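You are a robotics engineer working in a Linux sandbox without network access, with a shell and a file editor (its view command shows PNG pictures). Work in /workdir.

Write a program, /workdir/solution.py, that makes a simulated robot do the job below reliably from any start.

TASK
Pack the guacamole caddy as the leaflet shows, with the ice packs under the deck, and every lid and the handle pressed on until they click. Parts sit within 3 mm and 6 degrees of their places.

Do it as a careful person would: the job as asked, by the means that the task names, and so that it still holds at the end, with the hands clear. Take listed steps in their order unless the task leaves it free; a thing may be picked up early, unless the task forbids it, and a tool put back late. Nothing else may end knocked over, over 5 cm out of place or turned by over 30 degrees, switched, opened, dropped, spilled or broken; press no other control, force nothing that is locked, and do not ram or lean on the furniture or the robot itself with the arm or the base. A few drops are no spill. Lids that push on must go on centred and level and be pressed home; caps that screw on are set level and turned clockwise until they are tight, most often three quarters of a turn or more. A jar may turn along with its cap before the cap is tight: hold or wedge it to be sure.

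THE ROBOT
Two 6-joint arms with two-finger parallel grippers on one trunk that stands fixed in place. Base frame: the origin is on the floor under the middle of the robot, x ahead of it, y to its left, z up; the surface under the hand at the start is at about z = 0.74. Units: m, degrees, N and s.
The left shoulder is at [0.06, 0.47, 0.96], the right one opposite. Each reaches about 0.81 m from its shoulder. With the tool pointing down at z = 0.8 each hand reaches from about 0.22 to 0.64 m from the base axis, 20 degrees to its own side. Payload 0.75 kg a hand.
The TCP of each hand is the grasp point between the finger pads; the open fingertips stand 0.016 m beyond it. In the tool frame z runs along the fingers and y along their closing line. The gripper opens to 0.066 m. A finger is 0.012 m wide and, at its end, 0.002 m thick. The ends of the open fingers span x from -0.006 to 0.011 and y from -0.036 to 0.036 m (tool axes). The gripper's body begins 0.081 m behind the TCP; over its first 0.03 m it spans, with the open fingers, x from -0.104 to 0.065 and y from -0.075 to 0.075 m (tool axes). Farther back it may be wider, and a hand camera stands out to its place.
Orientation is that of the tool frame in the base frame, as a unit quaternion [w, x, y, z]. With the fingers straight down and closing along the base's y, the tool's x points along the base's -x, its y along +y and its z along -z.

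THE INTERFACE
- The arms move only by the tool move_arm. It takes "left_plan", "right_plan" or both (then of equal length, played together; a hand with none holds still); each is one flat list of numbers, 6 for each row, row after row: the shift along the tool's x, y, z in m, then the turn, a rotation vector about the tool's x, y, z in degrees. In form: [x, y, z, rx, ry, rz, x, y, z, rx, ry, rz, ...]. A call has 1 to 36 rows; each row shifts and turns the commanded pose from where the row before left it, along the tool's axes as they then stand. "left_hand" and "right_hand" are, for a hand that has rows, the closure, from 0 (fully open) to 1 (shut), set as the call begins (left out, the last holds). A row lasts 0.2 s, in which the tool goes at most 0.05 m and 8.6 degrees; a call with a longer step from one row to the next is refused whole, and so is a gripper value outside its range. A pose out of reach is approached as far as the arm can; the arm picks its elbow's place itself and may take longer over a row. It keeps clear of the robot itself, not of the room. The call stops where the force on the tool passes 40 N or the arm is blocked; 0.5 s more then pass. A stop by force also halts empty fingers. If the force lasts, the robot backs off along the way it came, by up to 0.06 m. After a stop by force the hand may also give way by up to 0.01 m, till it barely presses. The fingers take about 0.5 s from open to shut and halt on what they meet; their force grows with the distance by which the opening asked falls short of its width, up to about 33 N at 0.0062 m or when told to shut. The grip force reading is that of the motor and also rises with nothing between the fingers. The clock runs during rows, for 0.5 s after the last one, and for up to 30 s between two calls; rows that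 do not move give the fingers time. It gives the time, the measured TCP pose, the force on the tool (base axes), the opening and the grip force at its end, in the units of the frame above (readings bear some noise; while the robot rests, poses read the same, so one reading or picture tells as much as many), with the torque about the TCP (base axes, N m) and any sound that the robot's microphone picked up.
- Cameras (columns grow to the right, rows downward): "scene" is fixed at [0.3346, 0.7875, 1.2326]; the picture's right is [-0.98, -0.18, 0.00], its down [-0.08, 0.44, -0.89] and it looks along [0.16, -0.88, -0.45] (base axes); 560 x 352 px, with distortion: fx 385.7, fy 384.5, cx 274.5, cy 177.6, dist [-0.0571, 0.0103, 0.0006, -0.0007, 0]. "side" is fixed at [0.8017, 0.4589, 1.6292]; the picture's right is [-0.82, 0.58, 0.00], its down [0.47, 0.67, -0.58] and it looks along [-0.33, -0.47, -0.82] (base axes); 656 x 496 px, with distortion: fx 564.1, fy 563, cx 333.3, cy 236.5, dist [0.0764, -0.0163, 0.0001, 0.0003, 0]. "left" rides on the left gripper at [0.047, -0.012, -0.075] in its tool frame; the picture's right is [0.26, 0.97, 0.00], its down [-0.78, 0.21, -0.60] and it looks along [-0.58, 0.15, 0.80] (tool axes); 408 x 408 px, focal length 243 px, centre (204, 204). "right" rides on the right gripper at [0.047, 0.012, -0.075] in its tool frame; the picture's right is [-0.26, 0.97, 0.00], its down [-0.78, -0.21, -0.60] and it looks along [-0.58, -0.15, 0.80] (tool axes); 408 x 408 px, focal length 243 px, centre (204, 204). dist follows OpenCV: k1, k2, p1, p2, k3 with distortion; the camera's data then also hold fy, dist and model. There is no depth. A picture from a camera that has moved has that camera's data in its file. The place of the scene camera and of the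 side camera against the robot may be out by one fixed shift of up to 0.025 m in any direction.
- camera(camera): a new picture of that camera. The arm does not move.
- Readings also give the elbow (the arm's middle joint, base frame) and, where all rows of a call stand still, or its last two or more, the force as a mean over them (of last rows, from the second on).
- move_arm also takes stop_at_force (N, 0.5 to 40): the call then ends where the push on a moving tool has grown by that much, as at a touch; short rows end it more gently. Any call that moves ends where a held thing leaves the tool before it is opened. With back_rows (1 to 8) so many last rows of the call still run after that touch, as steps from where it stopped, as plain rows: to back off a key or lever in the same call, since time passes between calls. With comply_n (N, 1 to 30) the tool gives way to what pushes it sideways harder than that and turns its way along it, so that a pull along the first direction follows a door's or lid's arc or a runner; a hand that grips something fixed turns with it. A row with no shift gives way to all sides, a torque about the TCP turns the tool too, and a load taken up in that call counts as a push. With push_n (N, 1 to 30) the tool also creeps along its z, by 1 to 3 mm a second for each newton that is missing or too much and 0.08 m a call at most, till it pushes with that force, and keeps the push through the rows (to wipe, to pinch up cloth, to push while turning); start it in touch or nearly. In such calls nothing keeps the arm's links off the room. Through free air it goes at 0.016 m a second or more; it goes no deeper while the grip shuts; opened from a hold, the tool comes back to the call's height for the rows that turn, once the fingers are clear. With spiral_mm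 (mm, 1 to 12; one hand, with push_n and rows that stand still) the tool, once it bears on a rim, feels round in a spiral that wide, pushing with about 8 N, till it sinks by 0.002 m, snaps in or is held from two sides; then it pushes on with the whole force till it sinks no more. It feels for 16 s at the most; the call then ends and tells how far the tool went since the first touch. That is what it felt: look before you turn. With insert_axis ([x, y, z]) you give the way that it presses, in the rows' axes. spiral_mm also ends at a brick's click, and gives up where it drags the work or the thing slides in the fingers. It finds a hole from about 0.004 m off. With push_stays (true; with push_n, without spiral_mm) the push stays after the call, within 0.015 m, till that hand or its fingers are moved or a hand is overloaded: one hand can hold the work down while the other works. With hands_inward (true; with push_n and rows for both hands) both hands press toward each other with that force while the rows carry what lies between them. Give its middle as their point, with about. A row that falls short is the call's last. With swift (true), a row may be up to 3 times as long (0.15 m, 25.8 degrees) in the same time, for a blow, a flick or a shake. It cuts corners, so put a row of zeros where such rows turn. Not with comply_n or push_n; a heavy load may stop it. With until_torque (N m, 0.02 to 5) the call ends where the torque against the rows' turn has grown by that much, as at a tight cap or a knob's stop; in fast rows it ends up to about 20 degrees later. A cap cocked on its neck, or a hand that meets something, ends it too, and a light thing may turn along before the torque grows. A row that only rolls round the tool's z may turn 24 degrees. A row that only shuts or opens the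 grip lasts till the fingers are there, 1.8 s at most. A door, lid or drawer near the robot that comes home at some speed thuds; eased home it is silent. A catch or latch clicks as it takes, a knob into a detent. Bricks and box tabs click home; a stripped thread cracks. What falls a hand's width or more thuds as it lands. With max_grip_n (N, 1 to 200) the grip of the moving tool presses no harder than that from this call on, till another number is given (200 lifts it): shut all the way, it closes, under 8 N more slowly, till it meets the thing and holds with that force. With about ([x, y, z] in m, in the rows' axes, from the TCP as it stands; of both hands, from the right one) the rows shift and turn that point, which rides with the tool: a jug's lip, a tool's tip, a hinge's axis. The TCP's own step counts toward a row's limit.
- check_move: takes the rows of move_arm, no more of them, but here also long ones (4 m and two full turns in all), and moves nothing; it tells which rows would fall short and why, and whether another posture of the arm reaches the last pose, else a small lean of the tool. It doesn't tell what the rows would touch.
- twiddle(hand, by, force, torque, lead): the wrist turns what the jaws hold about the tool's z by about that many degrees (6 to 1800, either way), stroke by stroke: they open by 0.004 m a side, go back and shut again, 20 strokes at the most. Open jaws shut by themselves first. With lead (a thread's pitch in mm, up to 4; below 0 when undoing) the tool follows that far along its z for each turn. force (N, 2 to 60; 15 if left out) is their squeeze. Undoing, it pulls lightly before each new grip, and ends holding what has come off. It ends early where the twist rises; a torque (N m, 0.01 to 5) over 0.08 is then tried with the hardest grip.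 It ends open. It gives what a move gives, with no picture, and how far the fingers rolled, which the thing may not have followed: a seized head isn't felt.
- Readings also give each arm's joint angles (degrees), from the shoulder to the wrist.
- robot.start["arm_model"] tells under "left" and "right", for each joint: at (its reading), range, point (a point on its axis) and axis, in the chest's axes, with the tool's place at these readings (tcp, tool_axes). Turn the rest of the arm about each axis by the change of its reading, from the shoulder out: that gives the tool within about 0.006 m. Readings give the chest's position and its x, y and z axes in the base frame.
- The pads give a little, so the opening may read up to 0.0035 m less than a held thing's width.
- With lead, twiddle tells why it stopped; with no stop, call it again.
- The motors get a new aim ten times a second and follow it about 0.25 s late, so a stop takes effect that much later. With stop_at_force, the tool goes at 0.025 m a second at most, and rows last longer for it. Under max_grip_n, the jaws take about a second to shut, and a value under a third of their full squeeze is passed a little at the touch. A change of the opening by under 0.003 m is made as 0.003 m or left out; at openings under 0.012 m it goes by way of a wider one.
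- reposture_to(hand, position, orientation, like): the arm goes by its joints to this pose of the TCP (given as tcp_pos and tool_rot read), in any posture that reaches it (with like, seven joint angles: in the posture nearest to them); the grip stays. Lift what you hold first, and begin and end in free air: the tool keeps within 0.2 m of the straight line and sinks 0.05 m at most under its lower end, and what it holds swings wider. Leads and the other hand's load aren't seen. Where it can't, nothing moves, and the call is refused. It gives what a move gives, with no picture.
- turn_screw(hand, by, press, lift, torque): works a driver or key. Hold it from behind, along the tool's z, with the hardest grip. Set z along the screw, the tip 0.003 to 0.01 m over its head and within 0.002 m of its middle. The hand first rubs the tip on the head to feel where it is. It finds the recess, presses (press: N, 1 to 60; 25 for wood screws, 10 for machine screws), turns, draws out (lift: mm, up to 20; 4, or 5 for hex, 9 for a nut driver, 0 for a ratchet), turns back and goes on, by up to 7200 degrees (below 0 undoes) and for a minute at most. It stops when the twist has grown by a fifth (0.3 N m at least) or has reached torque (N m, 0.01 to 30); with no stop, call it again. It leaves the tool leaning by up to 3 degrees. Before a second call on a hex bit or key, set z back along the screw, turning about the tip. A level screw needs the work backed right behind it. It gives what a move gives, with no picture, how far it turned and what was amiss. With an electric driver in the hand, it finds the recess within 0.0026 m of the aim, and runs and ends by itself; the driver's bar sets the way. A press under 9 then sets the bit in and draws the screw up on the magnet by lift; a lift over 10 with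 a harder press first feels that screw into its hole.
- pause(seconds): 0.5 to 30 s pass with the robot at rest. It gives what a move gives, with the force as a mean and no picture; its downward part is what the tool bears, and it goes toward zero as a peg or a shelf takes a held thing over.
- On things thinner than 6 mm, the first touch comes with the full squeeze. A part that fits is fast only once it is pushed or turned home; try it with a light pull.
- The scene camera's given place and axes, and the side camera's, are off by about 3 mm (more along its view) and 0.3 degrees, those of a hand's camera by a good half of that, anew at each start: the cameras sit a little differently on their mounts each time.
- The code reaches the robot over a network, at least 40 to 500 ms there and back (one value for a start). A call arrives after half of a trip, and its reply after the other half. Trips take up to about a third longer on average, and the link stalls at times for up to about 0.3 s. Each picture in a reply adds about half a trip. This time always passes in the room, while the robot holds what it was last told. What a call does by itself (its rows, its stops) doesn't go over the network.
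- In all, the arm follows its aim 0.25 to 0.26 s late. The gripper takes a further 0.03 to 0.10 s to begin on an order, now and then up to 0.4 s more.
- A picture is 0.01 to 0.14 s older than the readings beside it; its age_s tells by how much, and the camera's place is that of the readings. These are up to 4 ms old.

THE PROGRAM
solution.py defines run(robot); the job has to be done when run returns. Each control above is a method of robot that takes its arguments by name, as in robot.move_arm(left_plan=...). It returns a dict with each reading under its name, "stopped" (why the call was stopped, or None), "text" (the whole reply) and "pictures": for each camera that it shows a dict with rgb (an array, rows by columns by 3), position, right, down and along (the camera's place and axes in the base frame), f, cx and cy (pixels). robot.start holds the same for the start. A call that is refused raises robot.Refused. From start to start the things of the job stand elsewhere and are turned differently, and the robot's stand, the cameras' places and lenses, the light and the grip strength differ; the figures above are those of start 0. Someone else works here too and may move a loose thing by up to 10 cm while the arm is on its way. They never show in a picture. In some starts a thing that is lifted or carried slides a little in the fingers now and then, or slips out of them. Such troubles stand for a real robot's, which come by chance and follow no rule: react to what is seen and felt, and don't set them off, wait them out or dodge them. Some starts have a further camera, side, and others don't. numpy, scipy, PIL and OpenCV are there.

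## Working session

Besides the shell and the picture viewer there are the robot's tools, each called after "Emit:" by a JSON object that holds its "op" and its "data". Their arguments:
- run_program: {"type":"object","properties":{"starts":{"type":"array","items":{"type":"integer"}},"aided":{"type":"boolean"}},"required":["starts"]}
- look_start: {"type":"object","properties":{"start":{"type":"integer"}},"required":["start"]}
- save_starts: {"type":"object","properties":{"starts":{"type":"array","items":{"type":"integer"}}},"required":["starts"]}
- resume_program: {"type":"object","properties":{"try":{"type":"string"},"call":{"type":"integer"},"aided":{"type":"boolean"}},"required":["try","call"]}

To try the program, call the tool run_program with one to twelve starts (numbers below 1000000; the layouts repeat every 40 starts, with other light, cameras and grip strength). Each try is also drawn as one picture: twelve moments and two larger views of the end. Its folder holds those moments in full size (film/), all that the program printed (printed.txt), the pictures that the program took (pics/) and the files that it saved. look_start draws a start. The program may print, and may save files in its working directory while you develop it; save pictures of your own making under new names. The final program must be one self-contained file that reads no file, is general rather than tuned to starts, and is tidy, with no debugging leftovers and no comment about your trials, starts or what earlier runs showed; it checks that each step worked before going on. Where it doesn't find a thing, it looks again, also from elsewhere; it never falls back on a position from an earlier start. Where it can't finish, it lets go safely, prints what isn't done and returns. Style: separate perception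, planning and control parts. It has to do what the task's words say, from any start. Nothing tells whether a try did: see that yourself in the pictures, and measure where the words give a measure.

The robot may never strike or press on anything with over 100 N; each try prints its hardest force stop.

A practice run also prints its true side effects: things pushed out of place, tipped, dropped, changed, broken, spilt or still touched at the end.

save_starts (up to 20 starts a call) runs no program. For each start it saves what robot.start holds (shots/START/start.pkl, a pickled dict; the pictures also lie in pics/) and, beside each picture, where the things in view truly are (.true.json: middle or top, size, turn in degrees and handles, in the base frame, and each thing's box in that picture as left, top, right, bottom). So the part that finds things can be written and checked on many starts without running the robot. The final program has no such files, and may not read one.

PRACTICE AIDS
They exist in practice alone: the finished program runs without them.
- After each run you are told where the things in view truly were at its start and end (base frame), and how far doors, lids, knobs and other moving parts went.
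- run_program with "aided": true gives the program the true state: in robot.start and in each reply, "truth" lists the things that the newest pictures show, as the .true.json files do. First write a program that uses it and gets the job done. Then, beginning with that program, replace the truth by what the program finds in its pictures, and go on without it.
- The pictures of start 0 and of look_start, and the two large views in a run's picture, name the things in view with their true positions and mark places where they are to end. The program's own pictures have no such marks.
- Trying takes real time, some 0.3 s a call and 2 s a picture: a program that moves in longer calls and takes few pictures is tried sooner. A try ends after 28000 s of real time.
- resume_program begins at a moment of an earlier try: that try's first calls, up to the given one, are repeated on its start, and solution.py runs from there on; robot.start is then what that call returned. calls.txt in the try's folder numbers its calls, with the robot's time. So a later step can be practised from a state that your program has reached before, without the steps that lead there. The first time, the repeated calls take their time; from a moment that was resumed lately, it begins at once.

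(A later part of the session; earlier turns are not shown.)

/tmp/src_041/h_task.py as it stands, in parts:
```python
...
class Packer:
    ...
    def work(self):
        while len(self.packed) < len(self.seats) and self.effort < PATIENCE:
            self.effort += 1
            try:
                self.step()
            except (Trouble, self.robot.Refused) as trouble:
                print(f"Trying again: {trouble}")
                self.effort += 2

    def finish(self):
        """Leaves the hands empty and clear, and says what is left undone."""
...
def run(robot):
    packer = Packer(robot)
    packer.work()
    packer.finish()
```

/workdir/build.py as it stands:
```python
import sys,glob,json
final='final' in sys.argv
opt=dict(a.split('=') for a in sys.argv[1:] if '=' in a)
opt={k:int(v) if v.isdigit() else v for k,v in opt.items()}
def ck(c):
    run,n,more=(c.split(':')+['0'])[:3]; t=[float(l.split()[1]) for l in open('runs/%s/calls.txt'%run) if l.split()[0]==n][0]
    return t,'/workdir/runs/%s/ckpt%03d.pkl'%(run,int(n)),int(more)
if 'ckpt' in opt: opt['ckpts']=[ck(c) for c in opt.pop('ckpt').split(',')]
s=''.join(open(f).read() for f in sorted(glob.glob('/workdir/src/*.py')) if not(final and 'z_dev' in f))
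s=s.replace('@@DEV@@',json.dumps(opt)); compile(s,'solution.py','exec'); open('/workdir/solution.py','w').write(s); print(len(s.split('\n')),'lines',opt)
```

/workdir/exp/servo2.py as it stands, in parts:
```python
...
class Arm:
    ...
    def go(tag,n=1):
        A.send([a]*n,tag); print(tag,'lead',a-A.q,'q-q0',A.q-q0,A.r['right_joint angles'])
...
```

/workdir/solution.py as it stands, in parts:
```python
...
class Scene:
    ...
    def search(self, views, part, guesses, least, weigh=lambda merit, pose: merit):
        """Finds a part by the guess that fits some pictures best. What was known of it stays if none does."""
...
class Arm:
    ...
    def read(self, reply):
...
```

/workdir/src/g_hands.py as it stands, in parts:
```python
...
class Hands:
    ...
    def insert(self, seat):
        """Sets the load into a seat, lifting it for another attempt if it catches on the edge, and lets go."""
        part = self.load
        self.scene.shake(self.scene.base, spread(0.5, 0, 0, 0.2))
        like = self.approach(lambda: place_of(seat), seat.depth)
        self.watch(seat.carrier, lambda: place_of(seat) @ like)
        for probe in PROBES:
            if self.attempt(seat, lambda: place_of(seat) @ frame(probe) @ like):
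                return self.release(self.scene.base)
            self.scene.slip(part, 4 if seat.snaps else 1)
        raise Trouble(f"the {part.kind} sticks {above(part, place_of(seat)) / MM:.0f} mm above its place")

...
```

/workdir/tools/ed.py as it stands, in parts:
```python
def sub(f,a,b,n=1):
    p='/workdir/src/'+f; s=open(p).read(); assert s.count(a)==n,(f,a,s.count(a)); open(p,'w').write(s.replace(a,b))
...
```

Emit:
{"op": "resume_program", "data": {"try": "041_start43", "call": 511, "aided": true}}

```text
start 43: the program ran to its end; ended at 1178 s after 67 calls; force stops 0; side effects: none; picture: runs/043_start43/film.png
truly, at the start (base frame, m): blue ice pack middle [0.519, 0.405, 0.757], turned 12.0 degrees; blue ice pack middle [0.5, 0.17, 0.761], turned 0.0 degrees; white cup deck middle [0.65, 0.245, 0.765], turned -90.0 degrees; guacamole tub middle [0.472, 0.028, 0.777], turned 0.0 degrees; red tomato cup middle [0.63, -0.255, 0.777], turned -90.0 degrees; purple onion cup middle [0.712, -0.255, 0.777], turned -90.0 degrees; green cilantro cup middle [0.63, -0.34, 0.777], turned -90.0 degrees; yellow corn cup middle [0.701, -0.345, 0.777], turned -25.0 degrees; orange chili shaker middle [0.59, -0.405, 0.8], turned -90.0 degrees; green tub cover middle [0.441, -0.12, 0.764], turned -123.0 degrees; white cup lid middle [0.546, -0.255, 0.764], turned -90.0 degrees; white cup lid middle [0.546, -0.342, 0.764], turned -90.0 degrees; white cup lid middle [0.459, -0.255, 0.764], turned -90.0 degrees; white cup lid middle [0.46, -0.377, 0.764], turned -163.0 degrees; carrying handle middle [0.59, -0.458, 0.825], turned 0.0 degrees
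truly, at the end (base frame, m): blue ice pack middle [0.481, -0.002, 0.765], turned -61.0 degrees; white cup deck middle [0.519, -0.072, 0.8], turned -61.0 degrees; guacamole tub middle [0.48, 0.0, 0.803], turned 119.0 degrees; red tomato cup middle [0.558, -0.069, 0.803], turned -76.0 degrees; purple onion cup middle [0.593, -0.131, 0.803], turned -92.0 degrees; green cilantro cup middle [0.495, -0.103, 0.803], turned -61.0 degrees; yellow corn cup middle [0.529, -0.166, 0.803], turned 5.0 degrees; orange chili shaker middle [0.59, -0.405, 0.8], turned -90.0 degrees; green tub cover middle [0.48, 0.0, 0.834], turned 119.0 degrees; white cup lid middle [0.529, -0.166, 0.834], turned 1.0 degrees; white cup lid middle [0.495, -0.103, 0.834], turned -31.0 degrees; white cup lid middle [0.558, -0.069, 0.834], turned -137.0 degrees; white cup lid middle [0.593, -0.131, 0.834], turned -58.0 degrees; carrying handle middle [0.59, -0.458, 0.825], turned 0.0 degrees; teal caddy base middle [0.518, -0.071, 0.78], turned -61.0 degrees; long walnut board middle [0.59, -0.05, 0.758], turned -90.0 degrees
calls 578 pics 11 t 1177.9 real 221 cpu 6
```

```bash
cd /workdir && grep -v -E "trim|follow|jaws" runs/043_start43/log.txt | sed -E 's/(bas|dec|gre|yel|tub|cov|red|pur|ice|sha|han)(:[0-9]+\/[0-9.]+|\[[^]]*\]) ?//g' | cut -c1-150 | head -70
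```

```text
== call 511 t 0 packed 12 cpu 0.8
#511 t0 fill seat[ 530.7 -167.9  821.4]
#511 t0 take lid right(0, 0)/h0/p0/c3.8
 #512 t1051 travel right [ 546.  -259.3  842.1]/az-45/p0
   #514 look right lid:121/0.88 
      err lid[-2 -2  0] 
   #516 look right lid:142/0.83 
      err lid[-2 -2 -1]t3/0 
   #521 look right lid:126/0.85 lid:130/0.84 inhand[-1.4  1.3  0.2 -2.1 -0.7 -0. ]
      err lid[-2 -2 -2]t3/2 
#521 t1069 insert seat[ 530.6 -167.5  821.5]
 #521 t1069 travel right [ 533.  -165.7  887.9]/az44/p2
   #523 look right lid:39/0.63 lid:115/0.72 lid:126/0.68 lid:112/0.67 inhand[ 0.   0.   0.  -0.1 -0.5  0. ]
      err lid[ 0 -1  0] lid[-1 -2 -1]t0/3
   doubt 0.42 0.42
   doubt 0.40 0.40
 #524 t1079 align yellow  0.01
   #528 look right lid:55/0.64 lid:86/0.76 lid:124/0.73 lid:114/0.72 inhand[ 0.1  0.  -0.  -0.1 -0.  -0. ]
      err lid[-1 -2 -1] lid[ 0 -1  0] lid[-2 -2 -2]t1/4
   doubt 0.30 0.30
 #534 SINK lid from 0.7 to 0.8 left 1.6
 #534 t1095 snap [ 533.5 -164.   821.3]/az89/p1
    #535 press 9 moved [-0.4 -0.3  0.2] err [-0.4 -0.3  0.2  0.  -0.   0. ] F [-4.6 -2.3  0.2] w 16.0
    #536 press 14 moved [-0.4 -0.2  0.4] err [-0.4 -0.2  0.4 -0.   0.   0. ] F [-5.  -3.  -0.7] w 16.0
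    #537 press 20 moved [-0.4 -0.  -0.6] err [-0.4 -0.  -0.6  0.2 -0.  -0. ] F [0.1 1.  6.1] w 16.0
    #538 press 26 moved [-0.3 -0.8  0.3] err [-0.3 -0.8  0.3  0.1 -0.1 -0. ] F [0.8 0.7 4.1] w 16.0
    #539 press 32 moved [-0.4  0.2 -1.1] err [-0.4  0.2 -1.1  0.1 -0.2 -0. ] F [5.2 2.9 6. ] w 16.0
 -> snap False
  #540 t1110 lookout left lid yellow
  -> lookout [ 426.8  -27.7 1005.8]/az-54/p40
 #540 t1110 travel left [ 426.8  -27.7 1005.8]/az-54/p40
   #542 look left lid:71/0.80 lid:57/0.82 lid:78/0.81 lid:31/0.88 lid:31/0.89 inhand[ 1.9  0.  -3.6 -0.3  7.1 -0.2]
      err lid[ 1 -1 -1] lid[-1 -2 -1] lid[-1 -1  0] lid[-2 -1  1]t7/9 
  #542 t1115 lookout left lid yellow
  -> lookout 
   doubt 3.68 1.39
 #542 t1115 align yellow  0.01
   #547 look right lid:51/0.73 lid:76/0.81 lid:135/0.71 lid:116/0.66 inhand[ 0.8 -0.2  0.2 -0.1  2.  -0.1]
      err lid[-1 -2  0] lid[ 0 -1  0] lid[-1 -2  1]t2/1
   doubt 0.38 0.38
   #552 look right lid:45/0.74 lid:82/0.81 lid:136/0.73 lid:100/0.72 inhand[ 0.  -0.   0.1 -0.   0.   0. ]
      err lid[-1 -2  0] lid[-1 -2  0] lid[-2 -2  1]t1/1
   doubt 0.33 0.33
   #556 look right lid:49/0.78 lid:79/0.81 lid:134/0.73 lid:104/0.70 inhand[ 0. -0.  0. -0.  0.  0.]
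      err lid[-1 -2  0] lid[-1 -2  0] lid[-1 -2  1]t1/1
   doubt 0.31 0.31
   #561 look right lid:42/0.78 lid:84/0.78 lid:136/0.73 lid:118/0.71 inhand[ 0.  0.  0. -0. -0.  0.]
      err lid[-1 -2  0] lid[-1 -2  0] lid[-1 -2  1]t2/1
   doubt 0.30 0.30
   #566 look right lid:50/0.82 lid:74/0.82 lid:135/0.73 lid:127/0.58 inhand[-0.  0. -0. -0.  0.  0.]
      err lid[-1 -2  0] lid[-1 -2  0] lid[-2 -2  1]t2/1
   doubt 0.29 0.29
 #573 SINK lid from 0.5 to 0.6 left 1.7
 #573 t1165 snap [ 527.6 -166.1  821.4]/az89/p1
    #574 press 9 moved [-0.2 -0.2 -0. ] err [-0.2 -0.2 -0.  -0.1 -0.   0.1] F [1.2 0.5 5. ] w 16.0
    #575 press 14 moved [-1.1 -1.1 -0. ] err [-1.1 -1.1 -0.  -0.2 -0.  -0. ] F [ 1.7 -0.9  4.8] w 16.0
   !call 576 move_arm None ['snap']
    #576 press 20 moved [-0.9 -0.6 -1. ] err [-0.9 -0.6 -1.  -0.1 -0.1  0.1] F [-2.3 -2.1 -1.9] w 16.0
 -> snap True
 #576 t1173 release base
#578 t1178 verify lid seat[ 530.8 -167.8  821.4]
== call 578 t 1177.9 packed 13 cpu 5.6
```

```bash
cd /workdir/tools && cat > e.py <<'EOF'
from ed import *
sub('h_task.py','''            except (Trouble, self.robot.Refused) as trouble:''','''            except (Trouble, self.robot.Refused, np.linalg.LinAlgError) as trouble:''')
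sub('h_task.py','''    packer.work()
    packer.finish()
''','''    try:
        packer.work()
    finally:
        packer.finish()
''')
sub('g_hands.py','''        """Sets the load into a seat, lifting it for another attempt if it catches on the edge, and lets go."""''',
'''        """Sets the load into a seat, lifting it for another attempt if it catches on the edge, and lets go.

        A part that was pressed in vain may have swung far in the fingers, so the other hand then looks at it."""''')
EOF
python e.py; cd ..; python build.py final; head -40 solution.py; python - <<'EOF'
import ast,re,collections
s=open('/workdir/solution.py').read(); t=ast.parse(s)
names=collections.Counter(re.findall(r'[A-Za-z_][A-Za-z_0-9]*',s))
for n in ast.walk(t):
    if isinstance(n,(ast.FunctionDef,ast.ClassDef)) and names[n.name]<2 and not n.name.startswith('__'): print('unused',n.name)
    if isinstance(n,ast.Assign):
        for x in ast.walk(n):
            if isinstance(x,ast.Name) and isinstance(x.ctx,ast.Store) and names[x.id]<2: print('unused var',x.id)
    if isinstance(n,(ast.Import,ast.ImportFrom)):
        for a in n.names:
            if names[a.asname or a.name]<2: print('unused import',a.name)
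print('longest',max(map(len,s.split('\n'))))
print([l for l in s.split('\n') if re.search(r'truth|open\(|print\(|pickle|TODO|debug|trial|start \d',l)])
EOF
cp solution.py /tmp/final_v1.py; rm -rf /tmp/src_v1; cp -r src /tmp/src_v1
```

```text
2308 lines {}
from collections import namedtuple
from contextlib import suppress
from copy import copy
from itertools import product

import cv2
import numpy as np
from scipy.spatial.transform import Rotation

MM = 0.001
X, Y, Z = np.eye(3)

# ======================================================================
# Geometry
# ======================================================================


def spin(vector):
    return cv2.Rodrigues(np.array(vector, float))[0]


def turn(axis, degrees):
    return spin(np.asarray(axis, float) * np.radians(degrees))


def rotvec(rot):
    return Rotation.from_matrix(rot).as_rotvec()


def frame(pos=(0, 0, 0), rot=None):
    pose = np.eye(4)
    pose[:3, 3] = pos
    if rot is not None:
        pose[:3, :3] = rot
    return pose


def flat(x, y, z, yaw=0.0):
    return frame((x, y, z), turn(Z, yaw))

unused run
longest 128
['            trials = np.array([(points - middle) @ turn(Z, yaw).T + middle + shifts for yaw in yaws])', '            pixels = self.project(trials)', '    def contrast(trial, width):', '        across = view.project(points, trial)[:, None] + np.array(normals)[:, None] * np.linspace(-1, 1, 8)[:, None] * width', '        trials = [frame(np.multiply(shift, size * MM)) @ lens for shift in product((-1, 0, 1), repeat=3)]', '        lens = max(trials, key=lambda trial: contrast(trial, width))', '        blank, trials = self.save(), []', '            trials.append((sum(map(self.agreement, views)), self.save()))', '        self.restore(max(trials, key=lambda trial: trial[0])[1])', '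                print(f"Trying again: {trouble}")', '        print(f"Not packed: {\', \'.join(undone)}." if undone else "The caddy is packed.")']
```

```bash
cd /workdir && python - <<'EOF'
p='src/a_geometry.py'; s=open(p).read()
doc='''"""Packs the guacamole caddy as its leaflet shows.

Perception fits models of the parts to the hand cameras' pictures, and keeps their poses and the errors of the arms'
readings in one filter. Planning chooses grasps, places and routes. Control carries these out, checking each move by
sight, by the readings or by the click. The job, at the end of the file, strings the steps together.
"""

'''
open(p,'w').write(doc+s)
EOF
python build.py final; grep -n -A1 "^# ====" solution.py | grep -v "====" | grep "# "; cp solution.py /tmp/final_v1.py; rm -rf /tmp/src_v1; cp -r src /tmp/src_v1
```

```text
2315 lines {}
21-# Geometry
223-# The kit, the leaflet's layout and the gripper
317-# Perception: one picture
716-# Perception: what is known of the whole scene
1128-# Planning
1481-# Control: one arm
1745-# Control: taking, carrying and setting parts
2107-# The job
```

Emit:
{"op": "run_program", "data": {"starts": [80,81,82,83,84,85,86,87,88,89,90,91], "aided": false}}

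```text
start 80: the program ran to its end; ended at 1188 s after 591 calls; force stops 0; side effects: none; picture: runs/044_start80/film.png
truly, at the start (base frame, m): blue ice pack middle [0.489, 0.295, 0.761], turned -26.0 degrees; blue ice pack middle [0.465, 0.118, 0.761], turned -20.0 degrees; white cup deck middle [0.65, 0.195, 0.765], turned -90.0 degrees; guacamole tub middle [0.459, -0.057, 0.777], turned 67.0 degrees; red tomato cup middle [0.63, -0.305, 0.777], turned -90.0 degrees; purple onion cup middle [0.712, -0.305, 0.777], turned -90.0 degrees; green cilantro cup middle [0.648, -0.418, 0.777], turned 2.0 degrees; yellow corn cup middle [0.712, -0.39, 0.777], turned -90.0 degrees; orange chili shaker middle [0.59, -0.455, 0.8], turned -90.0 degrees; green tub cover middle [0.472, -0.178, 0.764], turned 0.0 degrees; white cup lid middle [0.546, -0.305, 0.764], turned -90.0 degrees; white cup lid middle [0.546, -0.392, 0.764], turned -90.0 degrees; white cup lid middle [0.416, -0.299, 0.761], turned 38.0 degrees; white cup lid middle [0.414, -0.433, 0.761], turned -99.0 degrees; carrying handle middle [0.59, -0.508, 0.825], turned 0.0 degrees; long walnut board middle [0.59, -0.1, 0.758], turned -90.0 degrees
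truly, at the end (base frame, m): blue ice pack middle [0.493, -0.056, 0.765], turned 108.0 degrees; blue ice pack middle [0.54, -0.203, 0.765], turned -72.0 degrees; white cup deck middle [0.517, -0.128, 0.8], turned -72.0 degrees; guacamole tub middle [0.491, -0.05, 0.803], turned 107.0 degrees; red tomato cup middle [0.556, -0.133, 0.803], turned -72.0 degrees; purple onion cup middle [0.579, -0.201, 0.803], turned -106.0 degrees; green cilantro cup middle [0.488, -0.154, 0.803], turned -9.0 degrees; yellow corn cup middle [0.51, -0.223, 0.803], turned -12.0 degrees; orange chili shaker middle [0.507, -0.101, 0.804], turned 32.0 degrees; green tub cover middle [0.491, -0.05, 0.834], turned 107.0 degrees; white cup lid middle [0.488, -0.154, 0.834], turned 33.0 degrees; white cup lid middle [0.51, -0.223, 0.834], turned -42.0 degrees; white cup lid middle [0.579, -0.201, 0.834], turned -124.0 degrees; white cup lid middle [0.556, -0.133, 0.834], turned 9.0 degrees; carrying handle middle [0.516, -0.13, 0.855], turned 108.0 degrees; red tape gun middle [0.424, 0.569, 0.769], turned 10.0 degrees
Trying again: the tub has moved
The caddy is packed.

start 81: the program ran to its end; ended at 1138 s after 654 calls; force stops 0; side effects: none; picture: runs/044_start81/film.png
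truly, at the start (base frame, m): blue ice pack middle [0.463, 0.254, 0.761], turned 162.0 degrees; blue ice pack middle [0.439, 0.142, 0.761], turned -88.0 degrees; white cup deck middle [0.65, 0.195, 0.765], turned -90.0 degrees; guacamole tub middle [0.441, 0.035, 0.777], turned 4.0 degrees; red tomato cup middle [0.63, -0.305, 0.777], turned -90.0 degrees; purple onion cup middle [0.712, -0.305, 0.777], turned -90.0 degrees; green cilantro cup middle [0.63, -0.39, 0.777], turned -90.0 degrees; yellow corn cup middle [0.712, -0.39, 0.777], turned -90.0 degrees; orange chili shaker middle [0.59, -0.455, 0.8], turned -90.0 degrees; green tub cover middle [0.472, -0.178, 0.764], turned 0.0 degrees; white cup lid middle [0.546, -0.305, 0.764], turned -90.0 degrees; white cup lid middle [0.546, -0.392, 0.764], turned -90.0 degrees; white cup lid middle [0.459, -0.305, 0.764], turned -90.0 degrees; white cup lid middle [0.459, -0.392, 0.764], turned -90.0 degrees; carrying handle middle [0.59, -0.508, 0.825], turned 0.0 degrees; long walnut board middle [0.59, -0.1, 0.758], turned -90.0 degrees
truly, at the end (base frame, m): blue ice pack middle [0.474, -0.036, 0.765], turned 113.0 degrees; blue ice pack middle [0.537, -0.18, 0.765], turned 114.0 degrees; white cup deck middle [0.504, -0.11, 0.8], turned -66.0 degrees; guacamole tub middle [0.47, -0.035, 0.803], turned -66.0 degrees; red tomato cup middle [0.543, -0.11, 0.803], turned -66.0 degrees; purple onion cup middle [0.572, -0.176, 0.803], turned -50.0 degrees; green cilantro cup middle [0.477, -0.139, 0.803], turned -66.0 degrees; yellow corn cup middle [0.508, -0.205, 0.803], turned -23.0 degrees; orange chili shaker middle [0.492, -0.083, 0.804], turned 39.0 degrees; green tub cover middle [0.47, -0.035, 0.834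], turned -66.0 degrees; white cup lid middle [0.508, -0.205, 0.834], turned -51.0 degrees; white cup lid middle [0.477, -0.139, 0.834], turned -35.0 degrees; white cup lid middle [0.572, -0.176, 0.834], turned -81.0 degrees; white cup lid middle [0.543, -0.11, 0.834], turned -66.0 degrees; carrying handle middle [0.505, -0.108, 0.855], turned 114.0 degrees; red tape gun middle [0.424, 0.569, 0.769], turned 10.0 degrees
Trying again: the ice sits 5.6 mm aside, -6.5 mm high and 3 degrees askew
The caddy is packed.

start 82: the program ran to its end; ended at 1629 s after 836 calls; force stops 0; side effects: none; picture: runs/044_start82/film.png
truly, at the start (base frame, m): blue ice pack middle [0.445, 0.336, 0.76], turned -104.0 degrees; blue ice pack middle [0.417, 0.12, 0.76], turned -103.0 degrees; white cup deck middle [0.65, 0.195, 0.765], turned -90.0 degrees; guacamole tub middle [0.478, -0.054, 0.777], turned 12.0 degrees; red tomato cup middle [0.63, -0.305, 0.777], turned -90.0 degrees; purple onion cup middle [0.712, -0.305, 0.777], turned -90.0 degrees; green cilantro cup middle [0.647, -0.373, 0.777], turned 92.0 degrees; yellow corn cup middle [0.712, -0.39, 0.777], turned -90.0 degrees; orange chili shaker middle [0.59, -0.455, 0.8], turned -90.0 degrees; green tub cover middle [0.413, -0.207, 0.762], turned 119.0 degrees; white cup lid middle [0.546, -0.305, 0.764], turned -90.0 degrees; white cup lid middle [0.546, -0.392, 0.764], turned -90.0 degrees; white cup lid middle [0.459, -0.305, 0.764], turned -90.0 degrees; white cup lid middle [0.454, -0.414, 0.764], turned 127.0 degrees; carrying handle middle [0.59, -0.508, 0.825], turned 0.0 degrees; long walnut board middle [0.59, -0.1, 0.758], turned -90.0 degrees
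truly, at the end (base frame, m): blue ice pack middle [0.487, -0.049, 0.765], turned 107.0 degrees; blue ice pack middle [0.535, -0.196, 0.765], turned 107.0 degrees; white cup deck middle [0.511, -0.123, 0.8], turned -72.0 degrees; guacamole tub middle [0.485, -0.045, 0.803], turned -72.0 degrees; red tomato cup middle [0.55, -0.129, 0.803], turned -105.0 degrees; purple onion cup middle [0.571, -0.197, 0.803], turned -73.0 degrees; green cilantro cup middle [0.482, -0.149, 0.803], turned 110.0 degrees; yellow corn cup middle [0.503, -0.218, 0.803], turned -58.0 degrees; orange chili shaker middle [0.503, -0.095, 0.804], turned 47.0 degrees; green tub cover middle [0.485, -0.045, 0.834], turned -72.0 degrees; white cup lid middle [0.482, -0.149, 0.834], turned -147.0 degrees; white cup lid middle [0.503, -0.218, 0.834], turned -42.0 degrees; white cup lid middle [0.571, -0.197, 0.834], turned -117.0 degrees; white cup lid middle [0.55, -0.129, 0.834], turned -157.0 degrees; carrying handle middle [0.511, -0.122, 0.855], turned 107.0 degrees; red tape gun middle [0.424, 0.569, 0.769], turned 10.0 degrees
Trying again: the deck sticks 12 mm above its place
The caddy is packed.

start 83: the program ran to its end; ended at 1339 s after 696 calls; force stops 0; side effects: none; picture: runs/044_start83/film.png
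truly, at the start (base frame, m): blue ice pack middle [0.519, 0.405, 0.757], turned 12.0 degrees; blue ice pack middle [0.5, 0.17, 0.761], turned 0.0 degrees; white cup deck middle [0.65, 0.245, 0.765], turned -90.0 degrees; guacamole tub middle [0.472, 0.028, 0.777], turned 0.0 degrees; red tomato cup middle [0.63, -0.255, 0.777], turned -90.0 degrees; purple onion cup middle [0.712, -0.255, 0.777], turned -90.0 degrees; green cilantro cup middle [0.63, -0.34, 0.777], turned -90.0 degrees; yellow corn cup middle [0.701, -0.345, 0.777], turned -25.0 degrees; orange chili shaker middle [0.59, -0.405, 0.8], turned -90.0 degrees; green tub cover middle [0.441, -0.12, 0.764], turned -123.0 degrees; white cup lid middle [0.546, -0.255, 0.764], turned -90.0 degrees; white cup lid middle [0.546, -0.342, 0.764], turned -90.0 degrees; white cup lid middle [0.459, -0.255, 0.764], turned -90.0 degrees; white cup lid middle [0.46, -0.377, 0.764], turned -163.0 degrees; carrying handle middle [0.59, -0.458, 0.825], turned 0.0 degrees; long walnut board middle [0.59, -0.05, 0.758], turned -90.0 degrees
truly, at the end (base frame, m): blue ice pack middle [0.471, -0.01, 0.765], turned -59.0 degrees; blue ice pack middle [0.551, -0.142, 0.765], turned -59.0 degrees; white cup deck middle [0.511, -0.075, 0.8], turned -59.0 degrees; guacamole tub middle [0.468, -0.004, 0.803], turned 121.0 degrees; red tomato cup middle [0.551, -0.071, 0.803], turned -72.0 degrees; purple onion cup middle [0.587, -0.133, 0.803], turned -45.0 degrees; green cilantro cup middle [0.488, -0.107, 0.803], turned -59.0 degrees; yellow corn cup middle [0.524, -0.17, 0.803], turned 4.0 degrees; orange chili shaker middle [0.495, -0.051, 0.804], turned 45.0 degrees; green tub cover middle [0.468, -0.004, 0.834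], turned 121.0 degrees; white cup lid middle [0.524, -0.17, 0.834], turned -14.0 degrees; white cup lid middle [0.488, -0.107, 0.834], turned -29.0 degrees; white cup lid middle [0.551, -0.071, 0.834], turned -116.0 degrees; white cup lid middle [0.587, -0.133, 0.834], turned -56.0 degrees; carrying handle middle [0.51, -0.076, 0.855], turned 121.0 degrees; red tape gun middle [0.424, 0.619, 0.769], turned 10.0 degrees
The caddy is packed.

start 84: the program ran to its end; ended at 1276 s after 689 calls; force stops 0; side effects: none; picture: runs/044_start84/film.png
truly, at the start (base frame, m): blue ice pack middle [0.426, 0.312, 0.761], turned -46.0 degrees; blue ice pack middle [0.436, 0.166, 0.761], turned 170.0 degrees; white cup deck middle [0.65, 0.245, 0.765], turned -90.0 degrees; guacamole tub middle [0.472, 0.028, 0.777], turned 0.0 degrees; red tomato cup middle [0.63, -0.255, 0.777], turned -90.0 degrees; purple onion cup middle [0.712, -0.255, 0.777], turned -90.0 degrees; green cilantro cup middle [0.63, -0.34, 0.777], turned -90.0 degrees; yellow corn cup middle [0.728, -0.38, 0.777], turned -174.0 degrees; orange chili shaker middle [0.59, -0.405, 0.8], turned -90.0 degrees; green tub cover middle [0.436, -0.096, 0.764], turned -63.0 degrees; white cup lid middle [0.546, -0.255, 0.764], turned -90.0 degrees; white cup lid middle [0.546, -0.342, 0.764], turned -90.0 degrees; white cup lid middle [0.428, -0.215, 0.764], turned -108.0 degrees; white cup lid middle [0.439, -0.342, 0.764], turned -120.0 degrees; carrying handle middle [0.59, -0.458, 0.825], turned 0.0 degrees; long walnut board middle [0.59, -0.05, 0.758], turned -90.0 degrees
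truly, at the end (base frame, m): blue ice pack middle [0.553, -0.138, 0.765], turned 116.0 degrees; blue ice pack middle [0.486, 0.002, 0.765], turned 116.0 degrees; white cup deck middle [0.52, -0.067, 0.8], turned -64.0 degrees; guacamole tub middle [0.484, 0.008, 0.803], turned -64.0 degrees; red tomato cup middle [0.559, -0.065, 0.803], turned -62.0 degrees; purple onion cup middle [0.59, -0.131, 0.803], turned -95.0 degrees; green cilantro cup middle [0.495, -0.097, 0.803], turned -62.0 degrees; yellow corn cup middle [0.526, -0.162, 0.803], turned -86.0 degrees; orange chili shaker middle [0.506, -0.041, 0.804], turned 27.0 degrees; green tub cover middle [0.484, 0.008, 0.834], turned -64.0 degrees; white cup lid middle [0.495, -0.097, 0.834], turned -76.0 degrees; white cup lid middle [0.526, -0.162, 0.834], turned -48.0 degrees; white cup lid middle [0.559, -0.065, 0.834], turned -50.0 degrees; white cup lid middle [0.59, -0.131, 0.834], turned -63.0 degrees; carrying handle middle [0.519, -0.069, 0.855], turned 116.0 degrees; red tape gun middle [0.424, 0.619, 0.769], turned 10.0 degrees
Trying again: the ice has moved
Trying again: the right hand was stopped: stopped in row 10 (right hand): the arm was blocked (forearm on something outside); the commanded pose is now the measured one
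The caddy is packed.

start 85: the program ran to its end; ended at 1640 s after 866 calls; force stops 0; side effects: none; picture: runs/044_start85/film.png
truly, at the start (base frame, m): blue ice pack middle [0.41, 0.351, 0.758], turned 30.0 degrees; blue ice pack middle [0.496, 0.213, 0.761], turned -138.0 degrees; white cup deck middle [0.65, 0.245, 0.765], turned -90.0 degrees; guacamole tub middle [0.459, -0.027, 0.777], turned 71.0 degrees; red tomato cup middle [0.63, -0.255, 0.777], turned -90.0 degrees; purple onion cup middle [0.712, -0.255, 0.777], turned -90.0 degrees; green cilantro cup middle [0.63, -0.34, 0.777], turned -90.0 degrees; yellow corn cup middle [0.712, -0.34, 0.777], turned -90.0 degrees; orange chili shaker middle [0.59, -0.405, 0.8], turned -90.0 degrees; green tub cover middle [0.443, -0.13, 0.764], turned -103.0 degrees; white cup lid middle [0.531, -0.262, 0.764], turned 20.0 degrees; white cup lid middle [0.546, -0.342, 0.764], turned -90.0 degrees; white cup lid middle [0.418, -0.27, 0.762], turned 172.0 degrees; white cup lid middle [0.459, -0.342, 0.764], turned -90.0 degrees; carrying handle middle [0.59, -0.458, 0.825], turned 0.0 degrees; long walnut board middle [0.59, -0.05, 0.758], turned -90.0 degrees
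truly, at the end (base frame, m): blue ice pack middle [0.545, -0.156, 0.765], turned -71.0 degrees; blue ice pack middle [0.497, -0.008, 0.765], turned 109.0 degrees; white cup deck middle [0.522, -0.084, 0.8], turned -71.0 degrees; guacamole tub middle [0.496, -0.007, 0.803], turned 108.0 degrees; red tomato cup middle [0.561, -0.087, 0.803], turned -88.0 degrees; purple onion cup middle [0.584, -0.155, 0.803], turned -61.0 degrees; green cilantro cup middle [0.493, -0.111, 0.803], turned -68.0 degrees; yellow corn cup middle [0.516, -0.179, 0.803], turned -25.0 degrees; orange chili shaker middle [0.513, -0.057, 0.804], turned 50.0 degrees; green tub cover middle [0.496, -0.007, 0.834], turned 108.0 degrees; white cup lid middle [0.493, -0.111, 0.834], turned -37.0 degrees; white cup lid middle [0.516, -0.179, 0.834], turned -41.0 degrees; white cup lid middle [0.561, -0.087, 0.834], turned 45.0 degrees; white cup lid middle [0.584, -0.155, 0.834], turned -31.0 degrees; carrying handle middle [0.521, -0.083, 0.855], turned 109.0 degrees
Trying again: the fingers closed to 0 mm on the ice
Trying again: the ice left the fingers
Trying again: the red has moved
The caddy is packed.

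start 86: the program ran to its end; ended at 1174 s after 679 calls; force stops 0; side effects: none; picture: runs/044_start86/film.png
truly, at the start (base frame, m): blue ice pack middle [0.492, 0.324, 0.761], turned 105.0 degrees; blue ice pack middle [0.447, 0.127, 0.761], turned 157.0 degrees; white cup deck middle [0.65, 0.195, 0.765], turned -90.0 degrees; guacamole tub middle [0.427, -0.016, 0.777], turned 145.0 degrees; red tomato cup middle [0.652, -0.305, 0.777], turned 99.0 degrees; purple onion cup middle [0.731, -0.302, 0.777], turned 83.0 degrees; green cilantro cup middle [0.63, -0.39, 0.777], turned -90.0 degrees; yellow corn cup middle [0.728, -0.377, 0.777], turned 66.0 degrees; orange chili shaker middle [0.59, -0.455, 0.8], turned -90.0 degrees; green tub cover middle [0.472, -0.178, 0.764], turned 0.0 degrees; white cup lid middle [0.546, -0.305, 0.764], turned -90.0 degrees; white cup lid middle [0.531, -0.435, 0.764], turned 14.0 degrees; white cup lid middle [0.459, -0.305, 0.764], turned -90.0 degrees; white cup lid middle [0.451, -0.427, 0.764], turned -97.0 degrees; carrying handle middle [0.59, -0.508, 0.825], turned 0.0 degrees; long walnut board middle [0.59, -0.1, 0.758], turned -90.0 degrees
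truly, at the end (base frame, m): blue ice pack middle [0.478, -0.057, 0.765], turned -62.0 degrees; blue ice pack middle [0.55, -0.194, 0.765], turned 118.0 degrees; white cup deck middle [0.515, -0.125, 0.8], turned -62.0 degrees; guacamole tub middle [0.477, -0.051, 0.803], turned 118.0 degrees; red tomato cup middle [0.554, -0.123, 0.803], turned 108.0 degrees; purple onion cup middle [0.588, -0.185, 0.803], turned 83.0 degrees; green cilantro cup middle [0.49, -0.155, 0.803], turned -77.0 degrees; yellow corn cup middle [0.524, -0.219, 0.803], turned 51.0 degrees; orange chili shaker middle [0.501, -0.099, 0.804], turned 42.0 degrees; green tub cover middle [0.477, -0.051, 0.834], turned -62.0 degrees; white cup lid middle [0.524, -0.219, 0.834], turned -16.0 degrees; white cup lid middle [0.49, -0.155, 0.834], turned 117.0 degrees; white cup lid middle [0.588, -0.185, 0.834], turned -91.0 degrees; white cup lid middle [0.554, -0.123, 0.834], turned 7.0 degrees; carrying handle middle [0.514, -0.125, 0.855], turned 118.0 degrees
Trying again: the cover has moved
The caddy is packed.

start 87: the program ran to its end; ended at 1518 s after 719 calls; force stops 0; side effects: none; picture: runs/044_start87/film.png
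truly, at the start (base frame, m): blue ice pack middle [0.494, 0.282, 0.761], turned -66.0 degrees; blue ice pack middle [0.5, 0.12, 0.761], turned 0.0 degrees; white cup deck middle [0.65, 0.195, 0.765], turned -90.0 degrees; guacamole tub middle [0.429, -0.021, 0.777], turned -75.0 degrees; red tomato cup middle [0.63, -0.305, 0.777], turned -90.0 degrees; purple onion cup middle [0.712, -0.305, 0.777], turned -90.0 degrees; green cilantro cup middle [0.63, -0.39, 0.777], turned -90.0 degrees; yellow corn cup middle [0.712, -0.39, 0.777], turned -90.0 degrees; orange chili shaker middle [0.59, -0.455, 0.8], turned -90.0 degrees; green tub cover middle [0.438, -0.142, 0.764], turned 41.0 degrees; white cup lid middle [0.546, -0.305, 0.764], turned -90.0 degrees; white cup lid middle [0.546, -0.392, 0.764], turned -90.0 degrees; white cup lid middle [0.459, -0.305, 0.764], turned -90.0 degrees; white cup lid middle [0.42, -0.423, 0.763], turned -58.0 degrees; carrying handle middle [0.59, -0.508, 0.825], turned 0.0 degrees; long walnut board middle [0.59, -0.1, 0.758], turned -90.0 degrees
truly, at the end (base frame, m): blue ice pack middle [0.536, -0.193, 0.765], turned 108.0 degrees; blue ice pack middle [0.488, -0.047, 0.765], turned -72.0 degrees; white cup deck middle [0.512, -0.119, 0.8], turned -72.0 degrees; guacamole tub middle [0.486, -0.041, 0.803], turned -72.0 degrees; red tomato cup middle [0.551, -0.124, 0.803], turned -72.0 degrees; purple onion cup middle [0.573, -0.193, 0.803], turned -70.0 degrees; green cilantro cup middle [0.483, -0.145, 0.803], turned -75.0 degrees; yellow corn cup middle [0.505, -0.214, 0.803], turned -57.0 degrees; orange chili shaker middle [0.502, -0.092, 0.804], turned 34.0 degrees; green tub cover middle [0.486, -0.041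, 0.834], turned 108.0 degrees; white cup lid middle [0.483, -0.145, 0.834], turned -147.0 degrees; white cup lid middle [0.505, -0.214, 0.834], turned -42.0 degrees; white cup lid middle [0.573, -0.193, 0.834], turned -86.0 degrees; white cup lid middle [0.551, -0.124, 0.834], turned 172.0 degrees; carrying handle middle [0.511, -0.12, 0.855], turned 108.0 degrees; red tape gun middle [0.424, 0.569, 0.769], turned 10.0 degrees
The caddy is packed.

start 88: the program ran to its end; ended at 1282 s after 786 calls; force stops 0; side effects: none; picture: runs/044_start88/film.png
truly, at the start (base frame, m): blue ice pack middle [0.402, 0.287, 0.757], turned -168.0 degrees; blue ice pack middle [0.5, 0.17, 0.761], turned 0.0 degrees; white cup deck middle [0.65, 0.245, 0.765], turned -90.0 degrees; guacamole tub middle [0.417, 0.047, 0.776], turned 86.0 degrees; red tomato cup middle [0.63, -0.255, 0.777], turned -90.0 degrees; purple onion cup middle [0.712, -0.255, 0.777], turned -90.0 degrees; green cilantro cup middle [0.63, -0.34, 0.777], turned -90.0 degrees; yellow corn cup middle [0.723, -0.351, 0.777], turned -72.0 degrees; orange chili shaker middle [0.59, -0.405, 0.8], turned -90.0 degrees; green tub cover middle [0.428, -0.115, 0.764], turned -32.0 degrees; white cup lid middle [0.546, -0.255, 0.764], turned -90.0 degrees; white cup lid middle [0.546, -0.342, 0.764], turned -90.0 degrees; white cup lid middle [0.438, -0.262, 0.764], turned 96.0 degrees; white cup lid middle [0.426, -0.386, 0.764], turned -109.0 degrees; carrying handle middle [0.59, -0.458, 0.825], turned 0.0 degrees; long walnut board middle [0.59, -0.05, 0.758], turned -90.0 degrees
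truly, at the end (base frame, m): blue ice pack middle [0.539, -0.157, 0.765], turned 108.0 degrees; blue ice pack middle [0.49, -0.008, 0.765], turned -72.0 degrees; white cup deck middle [0.515, -0.082, 0.8], turned -72.0 degrees; guacamole tub middle [0.488, -0.004, 0.803], turned -72.0 degrees; red tomato cup middle [0.554, -0.086, 0.803], turned -72.0 degrees; purple onion cup middle [0.575, -0.155, 0.803], turned -101.0 degrees; green cilantro cup middle [0.485, -0.109, 0.803], turned -70.0 degrees; yellow corn cup middle [0.508, -0.176, 0.803], turned 3.0 degrees; orange chili shaker middle [0.505, -0.055, 0.804], turned 34.0 degrees; green tub cover middle [0.488, -0.004, 0.834], turned -72.0 degrees; white cup lid middle [0.485, -0.109, 0.834], turned -147.0 degrees; white cup lid middle [0.508, -0.176, 0.834], turned -42.0 degrees; white cup lid middle [0.575, -0.155, 0.834], turned 101.0 degrees; white cup lid middle [0.554, -0.086, 0.834], turned -15.0 degrees; carrying handle middle [0.514, -0.084, 0.855], turned 108.0 degrees; red tape gun middle [0.424, 0.619, 0.769], turned 10.0 degrees
Trying again: the deck left the fingers
Trying again: the tub left the fingers
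Trying again: the tub left the fingers
The caddy is packed.

start 89: the program ran to its end; ended at 1839 s after 1014 calls; force stops 0; side effects: none; picture: runs/044_start89/film.png
truly, at the start (base frame, m): blue ice pack middle [0.46, 0.301, 0.761], turned 142.0 degrees; blue ice pack middle [0.437, 0.122, 0.761], turned -118.0 degrees; white cup deck middle [0.65, 0.195, 0.765], turned -90.0 degrees; guacamole tub middle [0.429, -0.008, 0.777], turned -149.0 degrees; red tomato cup middle [0.63, -0.305, 0.777], turned -90.0 degrees; purple onion cup middle [0.712, -0.305, 0.777], turned -90.0 degrees; green cilantro cup middle [0.63, -0.39, 0.777], turned -90.0 degrees; yellow corn cup middle [0.712, -0.39, 0.777], turned -90.0 degrees; orange chili shaker middle [0.59, -0.455, 0.8], turned -90.0 degrees; green tub cover middle [0.439, -0.16, 0.764], turned 64.0 degrees; white cup lid middle [0.546, -0.305, 0.764], turned -90.0 degrees; white cup lid middle [0.546, -0.392, 0.764], turned -90.0 degrees; white cup lid middle [0.443, -0.277, 0.764], turned -81.0 degrees; white cup lid middle [0.445, -0.407, 0.764], turned 136.0 degrees; carrying handle middle [0.59, -0.508, 0.825], turned 0.0 degrees; long walnut board middle [0.59, -0.1, 0.758], turned -90.0 degrees
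truly, at the end (base frame, m): blue ice pack middle [0.481, -0.054, 0.765], turned -62.0 degrees; blue ice pack middle [0.553, -0.191, 0.765], turned 118.0 degrees; white cup deck middle [0.517, -0.123, 0.8], turned -62.0 degrees; guacamole tub middle [0.479, -0.051, 0.803], turned 118.0 degrees; red tomato cup middle [0.557, -0.12, 0.803], turned -54.0 degrees; purple onion cup middle [0.59, -0.184, 0.803], turned -76.0 degrees; green cilantro cup middle [0.492, -0.153, 0.803], turned -76.0 degrees; yellow corn cup middle [0.527, -0.217, 0.803], turned -63.0 degrees; orange chili shaker middle [0.504, -0.097, 0.804], turned 42.0 degrees; green tub cover middle [0.479, -0.051, 0.834], turned 118.0 degrees; white cup lid middle [0.527, -0.217, 0.834], turned -17.0 degrees; white cup lid middle [0.492, -0.153, 0.834], turned -46.0 degrees; white cup lid middle [0.557, -0.12, 0.834], turned -58.0 degrees; white cup lid middle [0.59, -0.184, 0.834], turned -121.0 degrees; carrying handle middle [0.516, -0.123, 0.855], turned 118.0 degrees; red tape gun middle [0.424, 0.569, 0.769], turned 10.0 degrees
Trying again: the deck sticks 30 mm above its place
The caddy is packed.

start 90: the program ran to its end; ended at 1129 s after 641 calls; force stops 0; side effects: none; picture: runs/044_start90/film.png
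truly, at the start (base frame, m): blue ice pack middle [0.372, 0.11, 0.755], turned -84.0 degrees; blue ice pack middle [0.452, 0.217, 0.761], turned -122.0 degrees; white cup deck middle [0.65, 0.195, 0.765], turned -90.0 degrees; guacamole tub middle [0.472, -0.001, 0.777], turned -28.0 degrees; red tomato cup middle [0.63, -0.305, 0.777], turned -90.0 degrees; purple onion cup middle [0.712, -0.305, 0.777], turned -90.0 degrees; green cilantro cup middle [0.63, -0.39, 0.777], turned -90.0 degrees; yellow corn cup middle [0.708, -0.429, 0.777], turned -15.0 degrees; orange chili shaker middle [0.59, -0.455, 0.8], turned -90.0 degrees; green tub cover middle [0.413, -0.143, 0.762], turned -95.0 degrees; white cup lid middle [0.546, -0.305, 0.764], turned -90.0 degrees; white cup lid middle [0.546, -0.392, 0.764], turned -90.0 degrees; white cup lid middle [0.459, -0.305, 0.764], turned -90.0 degrees; white cup lid middle [0.459, -0.392, 0.764], turned -90.0 degrees; carrying handle middle [0.59, -0.508, 0.825], turned 0.0 degrees; long walnut board middle [0.59, -0.1, 0.758], turned -90.0 degrees
truly, at the end (base frame, m): blue ice pack middle [0.546, -0.194, 0.765], turned 119.0 degrees; blue ice pack middle [0.474, -0.057, 0.765], turned 118.0 degrees; white cup deck middle [0.51, -0.125, 0.8], turned -62.0 degrees; guacamole tub middle [0.471, -0.053, 0.803], turned -62.0 degrees; red tomato cup middle [0.549, -0.121, 0.803], turned -76.0 degrees; purple onion cup middle [0.584, -0.186, 0.803], turned -76.0 degrees; green cilantro cup middle [0.487, -0.156, 0.803], turned -57.0 degrees; yellow corn cup middle [0.521, -0.219, 0.803], turned -3.0 degrees; orange chili shaker middle [0.496, -0.099, 0.804], turned 44.0 degrees; green tub cover middle [0.471, -0.053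, 0.834], turned 118.0 degrees; white cup lid middle [0.487, -0.156, 0.834], turned -31.0 degrees; white cup lid middle [0.521, -0.219, 0.834], turned -46.0 degrees; white cup lid middle [0.549, -0.121, 0.834], turned -76.0 degrees; white cup lid middle [0.584, -0.186, 0.834], turned -76.0 degrees; carrying handle middle [0.51, -0.125, 0.855], turned 118.0 degrees; red tape gun middle [0.424, 0.569, 0.769], turned 10.0 degrees
Trying again: the ice left the fingers
The caddy is packed.

start 91: the program ran to its end; ended at 1129 s after 644 calls; force stops 0; side effects: none; picture: runs/044_start91/film.png
truly, at the start (base frame, m): blue ice pack middle [0.506, 0.3, 0.758], turned 57.0 degrees; blue ice pack middle [0.494, 0.062, 0.761], turned -60.0 degrees; white cup deck middle [0.7, 0.145, 0.765], turned -90.0 degrees; guacamole tub middle [0.511, -0.09, 0.777], turned 3.0 degrees; red tomato cup middle [0.68, -0.355, 0.777], turned -90.0 degrees; purple onion cup middle [0.772, -0.347, 0.777], turned 116.0 degrees; green cilantro cup middle [0.68, -0.44, 0.777], turned -90.0 degrees; yellow corn cup middle [0.748, -0.424, 0.777], turned -99.0 degrees; orange chili shaker middle [0.64, -0.505, 0.8], turned -90.0 degrees; green tub cover middle [0.478, -0.244, 0.764], turned -97.0 degrees; white cup lid middle [0.596, -0.355, 0.764], turned -90.0 degrees; white cup lid middle [0.596, -0.442, 0.764], turned -90.0 degrees; white cup lid middle [0.509, -0.355, 0.764], turned -90.0 degrees; white cup lid middle [0.522, -0.474, 0.764], turned 86.0 degrees; carrying handle middle [0.64, -0.558, 0.825], turned 0.0 degrees; long walnut board middle [0.64, -0.15, 0.758], turned -90.0 degrees
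truly, at the end (base frame, m): blue ice pack middle [0.54, -0.096, 0.765], turned -72.0 degrees; blue ice pack middle [0.587, -0.243, 0.765], turned 108.0 degrees; white cup deck middle [0.565, -0.169, 0.8], turned -72.0 degrees; guacamole tub middle [0.54, -0.092, 0.803], turned -72.0 degrees; red tomato cup middle [0.604, -0.173, 0.803], turned -58.0 degrees; purple onion cup middle [0.625, -0.242, 0.803], turned 58.0 degrees; green cilantro cup middle [0.536, -0.196, 0.803], turned -72.0 degrees; yellow corn cup middle [0.557, -0.264, 0.803], turned -127.0 degrees; orange chili shaker middle [0.555, -0.142, 0.804], turned 17.0 degrees; green tub cover middle [0.54, -0.092, 0.834], turned 108.0 degrees; white cup lid middle [0.536, -0.196, 0.834], turned 3.0 degrees; white cup lid middle [0.557, -0.264, 0.834], turned -56.0 degrees; white cup lid middle [0.604, -0.173, 0.834], turned -118.0 degrees; white cup lid middle [0.625, -0.242, 0.834], turned 179.0 degrees; carrying handle middle [0.564, -0.169, 0.855], turned 108.0 degrees; red tape gun middle [0.474, 0.519, 0.769], turned 10.0 degrees
The caddy is packed.
```

```bash
cd /workdir; cat runs/044_start84/printed.txt; ls runs/044_start84 runs/044_start84/film; ls runs/044_start84/pics | head -5; ls runs/044_start84/pics | wc -l; grep -v -E "move_arm$|camera$" runs/044_start84/calls.txt | head -20; grep -l "blocked" runs/0[2-4]*/log.txt
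```

```text
Trying again: the ice has moved
Trying again: the right hand was stopped: stopped in row 10 (right hand): the arm was blocked (forearm on something outside); the commanded pose is now the measured one
The caddy is packed.
runs/044_start84:
calls.txt
film
film.png
pics
printed.txt
solution.py

runs/044_start84/film:
00_0s.png
01_57s.png
02_97s.png
03_152s.png
04_217s.png
05_307s.png
06_431s.png
07_594s.png
08_814s.png
09_951s.png
10_1115s.png
11_1276s.png
000_left.json
000_left.png
000_right.json
000_right.png
000_scene.json
352
192 410.0 s reposture_to
393 750.6 s reposture_to
```

View /workdir/runs/044_start84/film.png

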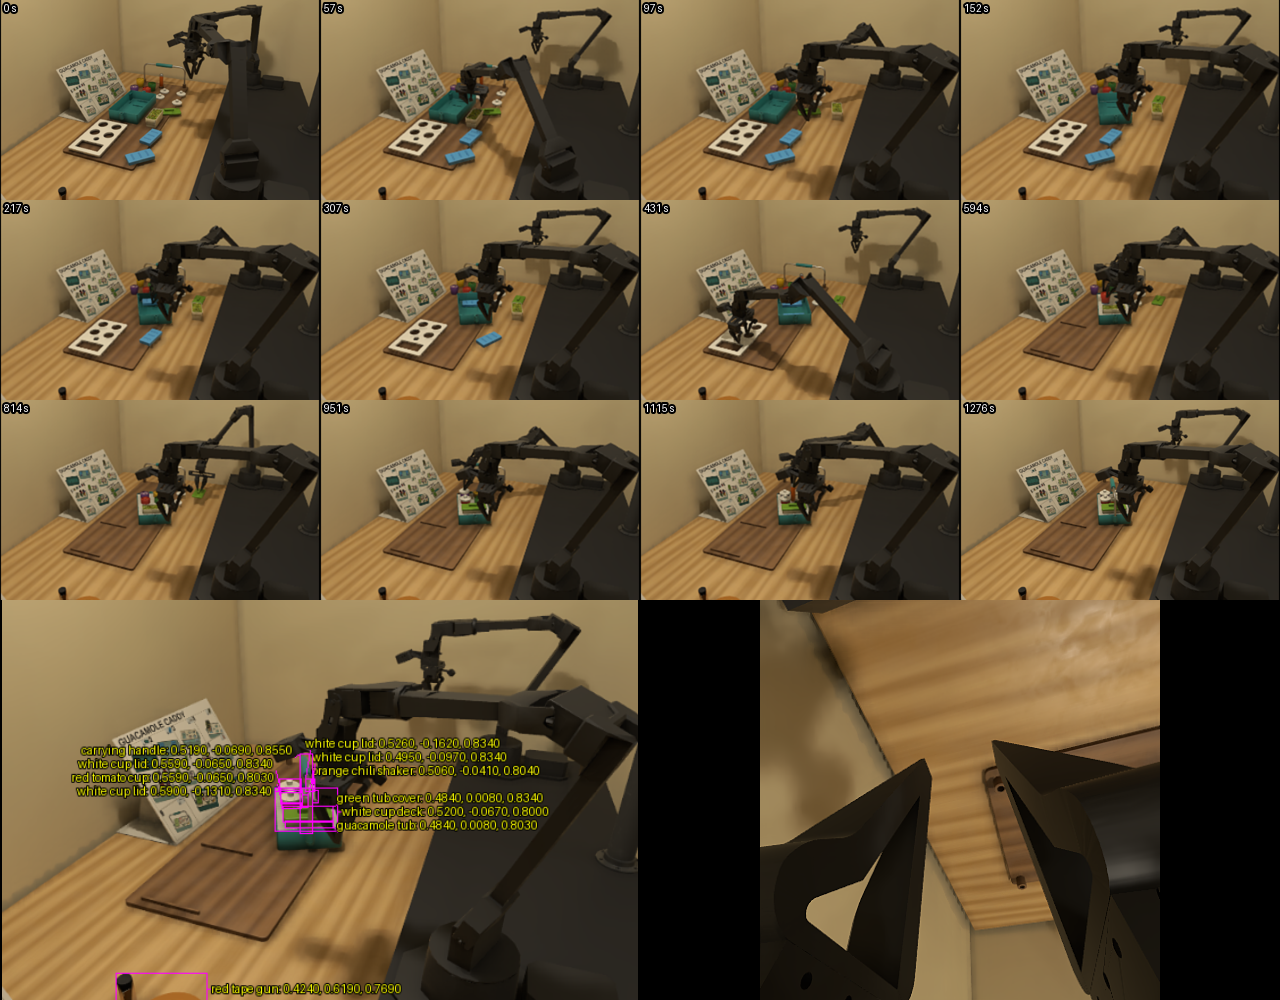

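```bash
cd /workdir/runs/044_start84 && sed -n 380,400p calls.txt | tr '\n' ';'; echo; ls pics | grep png | sed -n '60,130p' | tr '\n' ' '; cat pics/$(ls pics | grep json | tail -1) | head -c 600
```

```text
380 724.0 s move_arm;381 724.1 s camera;382 727.6 s move_arm;383 732.1 s move_arm;384 732.3 s camera;385 734.8 s move_arm;386 735.0 s camera;387 737.2 s move_arm;388 738.7 s move_arm;389 741.2 s move_arm;390 741.5 s camera;391 747.0 s move_arm;392 749.7 s move_arm;393 750.6 s reposture_to;394 751.7 s move_arm;395 756.1 s move_arm;396 756.2 s camera;397 758.6 s move_arm;398 760.3 s move_arm;399 761.8 s move_arm;400 763.4 s move_arm;
222_right.png 230_right.png 234_left.png 237_left.png 242_left.png 244_left.png 251_left.png 255_right.png 257_right.png 262_right.png 265_right.png 268_left.png 274_right.png 279_right.png 282_right.png 291_right.png 295_right.png 297_right.png 302_right.png 304_right.png 310_right.png 320_right.png 323_right.png 325_right.png 329_right.png 331_right.png 334_right.png 337_right.png 339_right.png 350_right.png 353_right.png 355_right.png 360_right.png 362_right.png 368_right.png 373_right.png 375_right.png 380_right.png 384_right.png 393_right.png 396_right.png 398_right.png 403_right.png 406_right.png 412_right.png 415_right.png 417_right.png 426_right.png 430_right.png 432_right.png 436_right.png 442_right.png 448_right.png 454_right.png 456_right.png 460_right.png 463_right.png 472_right.png 475_right.png 477_right.png 483_right.png 485_right.png 488_right.png 493_left.png 495_left.png 500_right.png 505_right.png 508_right.png 517_right.png 519_right.png 523_right.png {"position": [0.5029, 0.2323, 0.9423], "right": [0.934, 0.242, -0.2628], "down": [0.2497, 0.0841, 0.9647], "along": [0.2556, -0.9667, 0.0181], "f": 242.8, "cx": 204.0, "cy":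 204.0, "age_s": 0.046}
```

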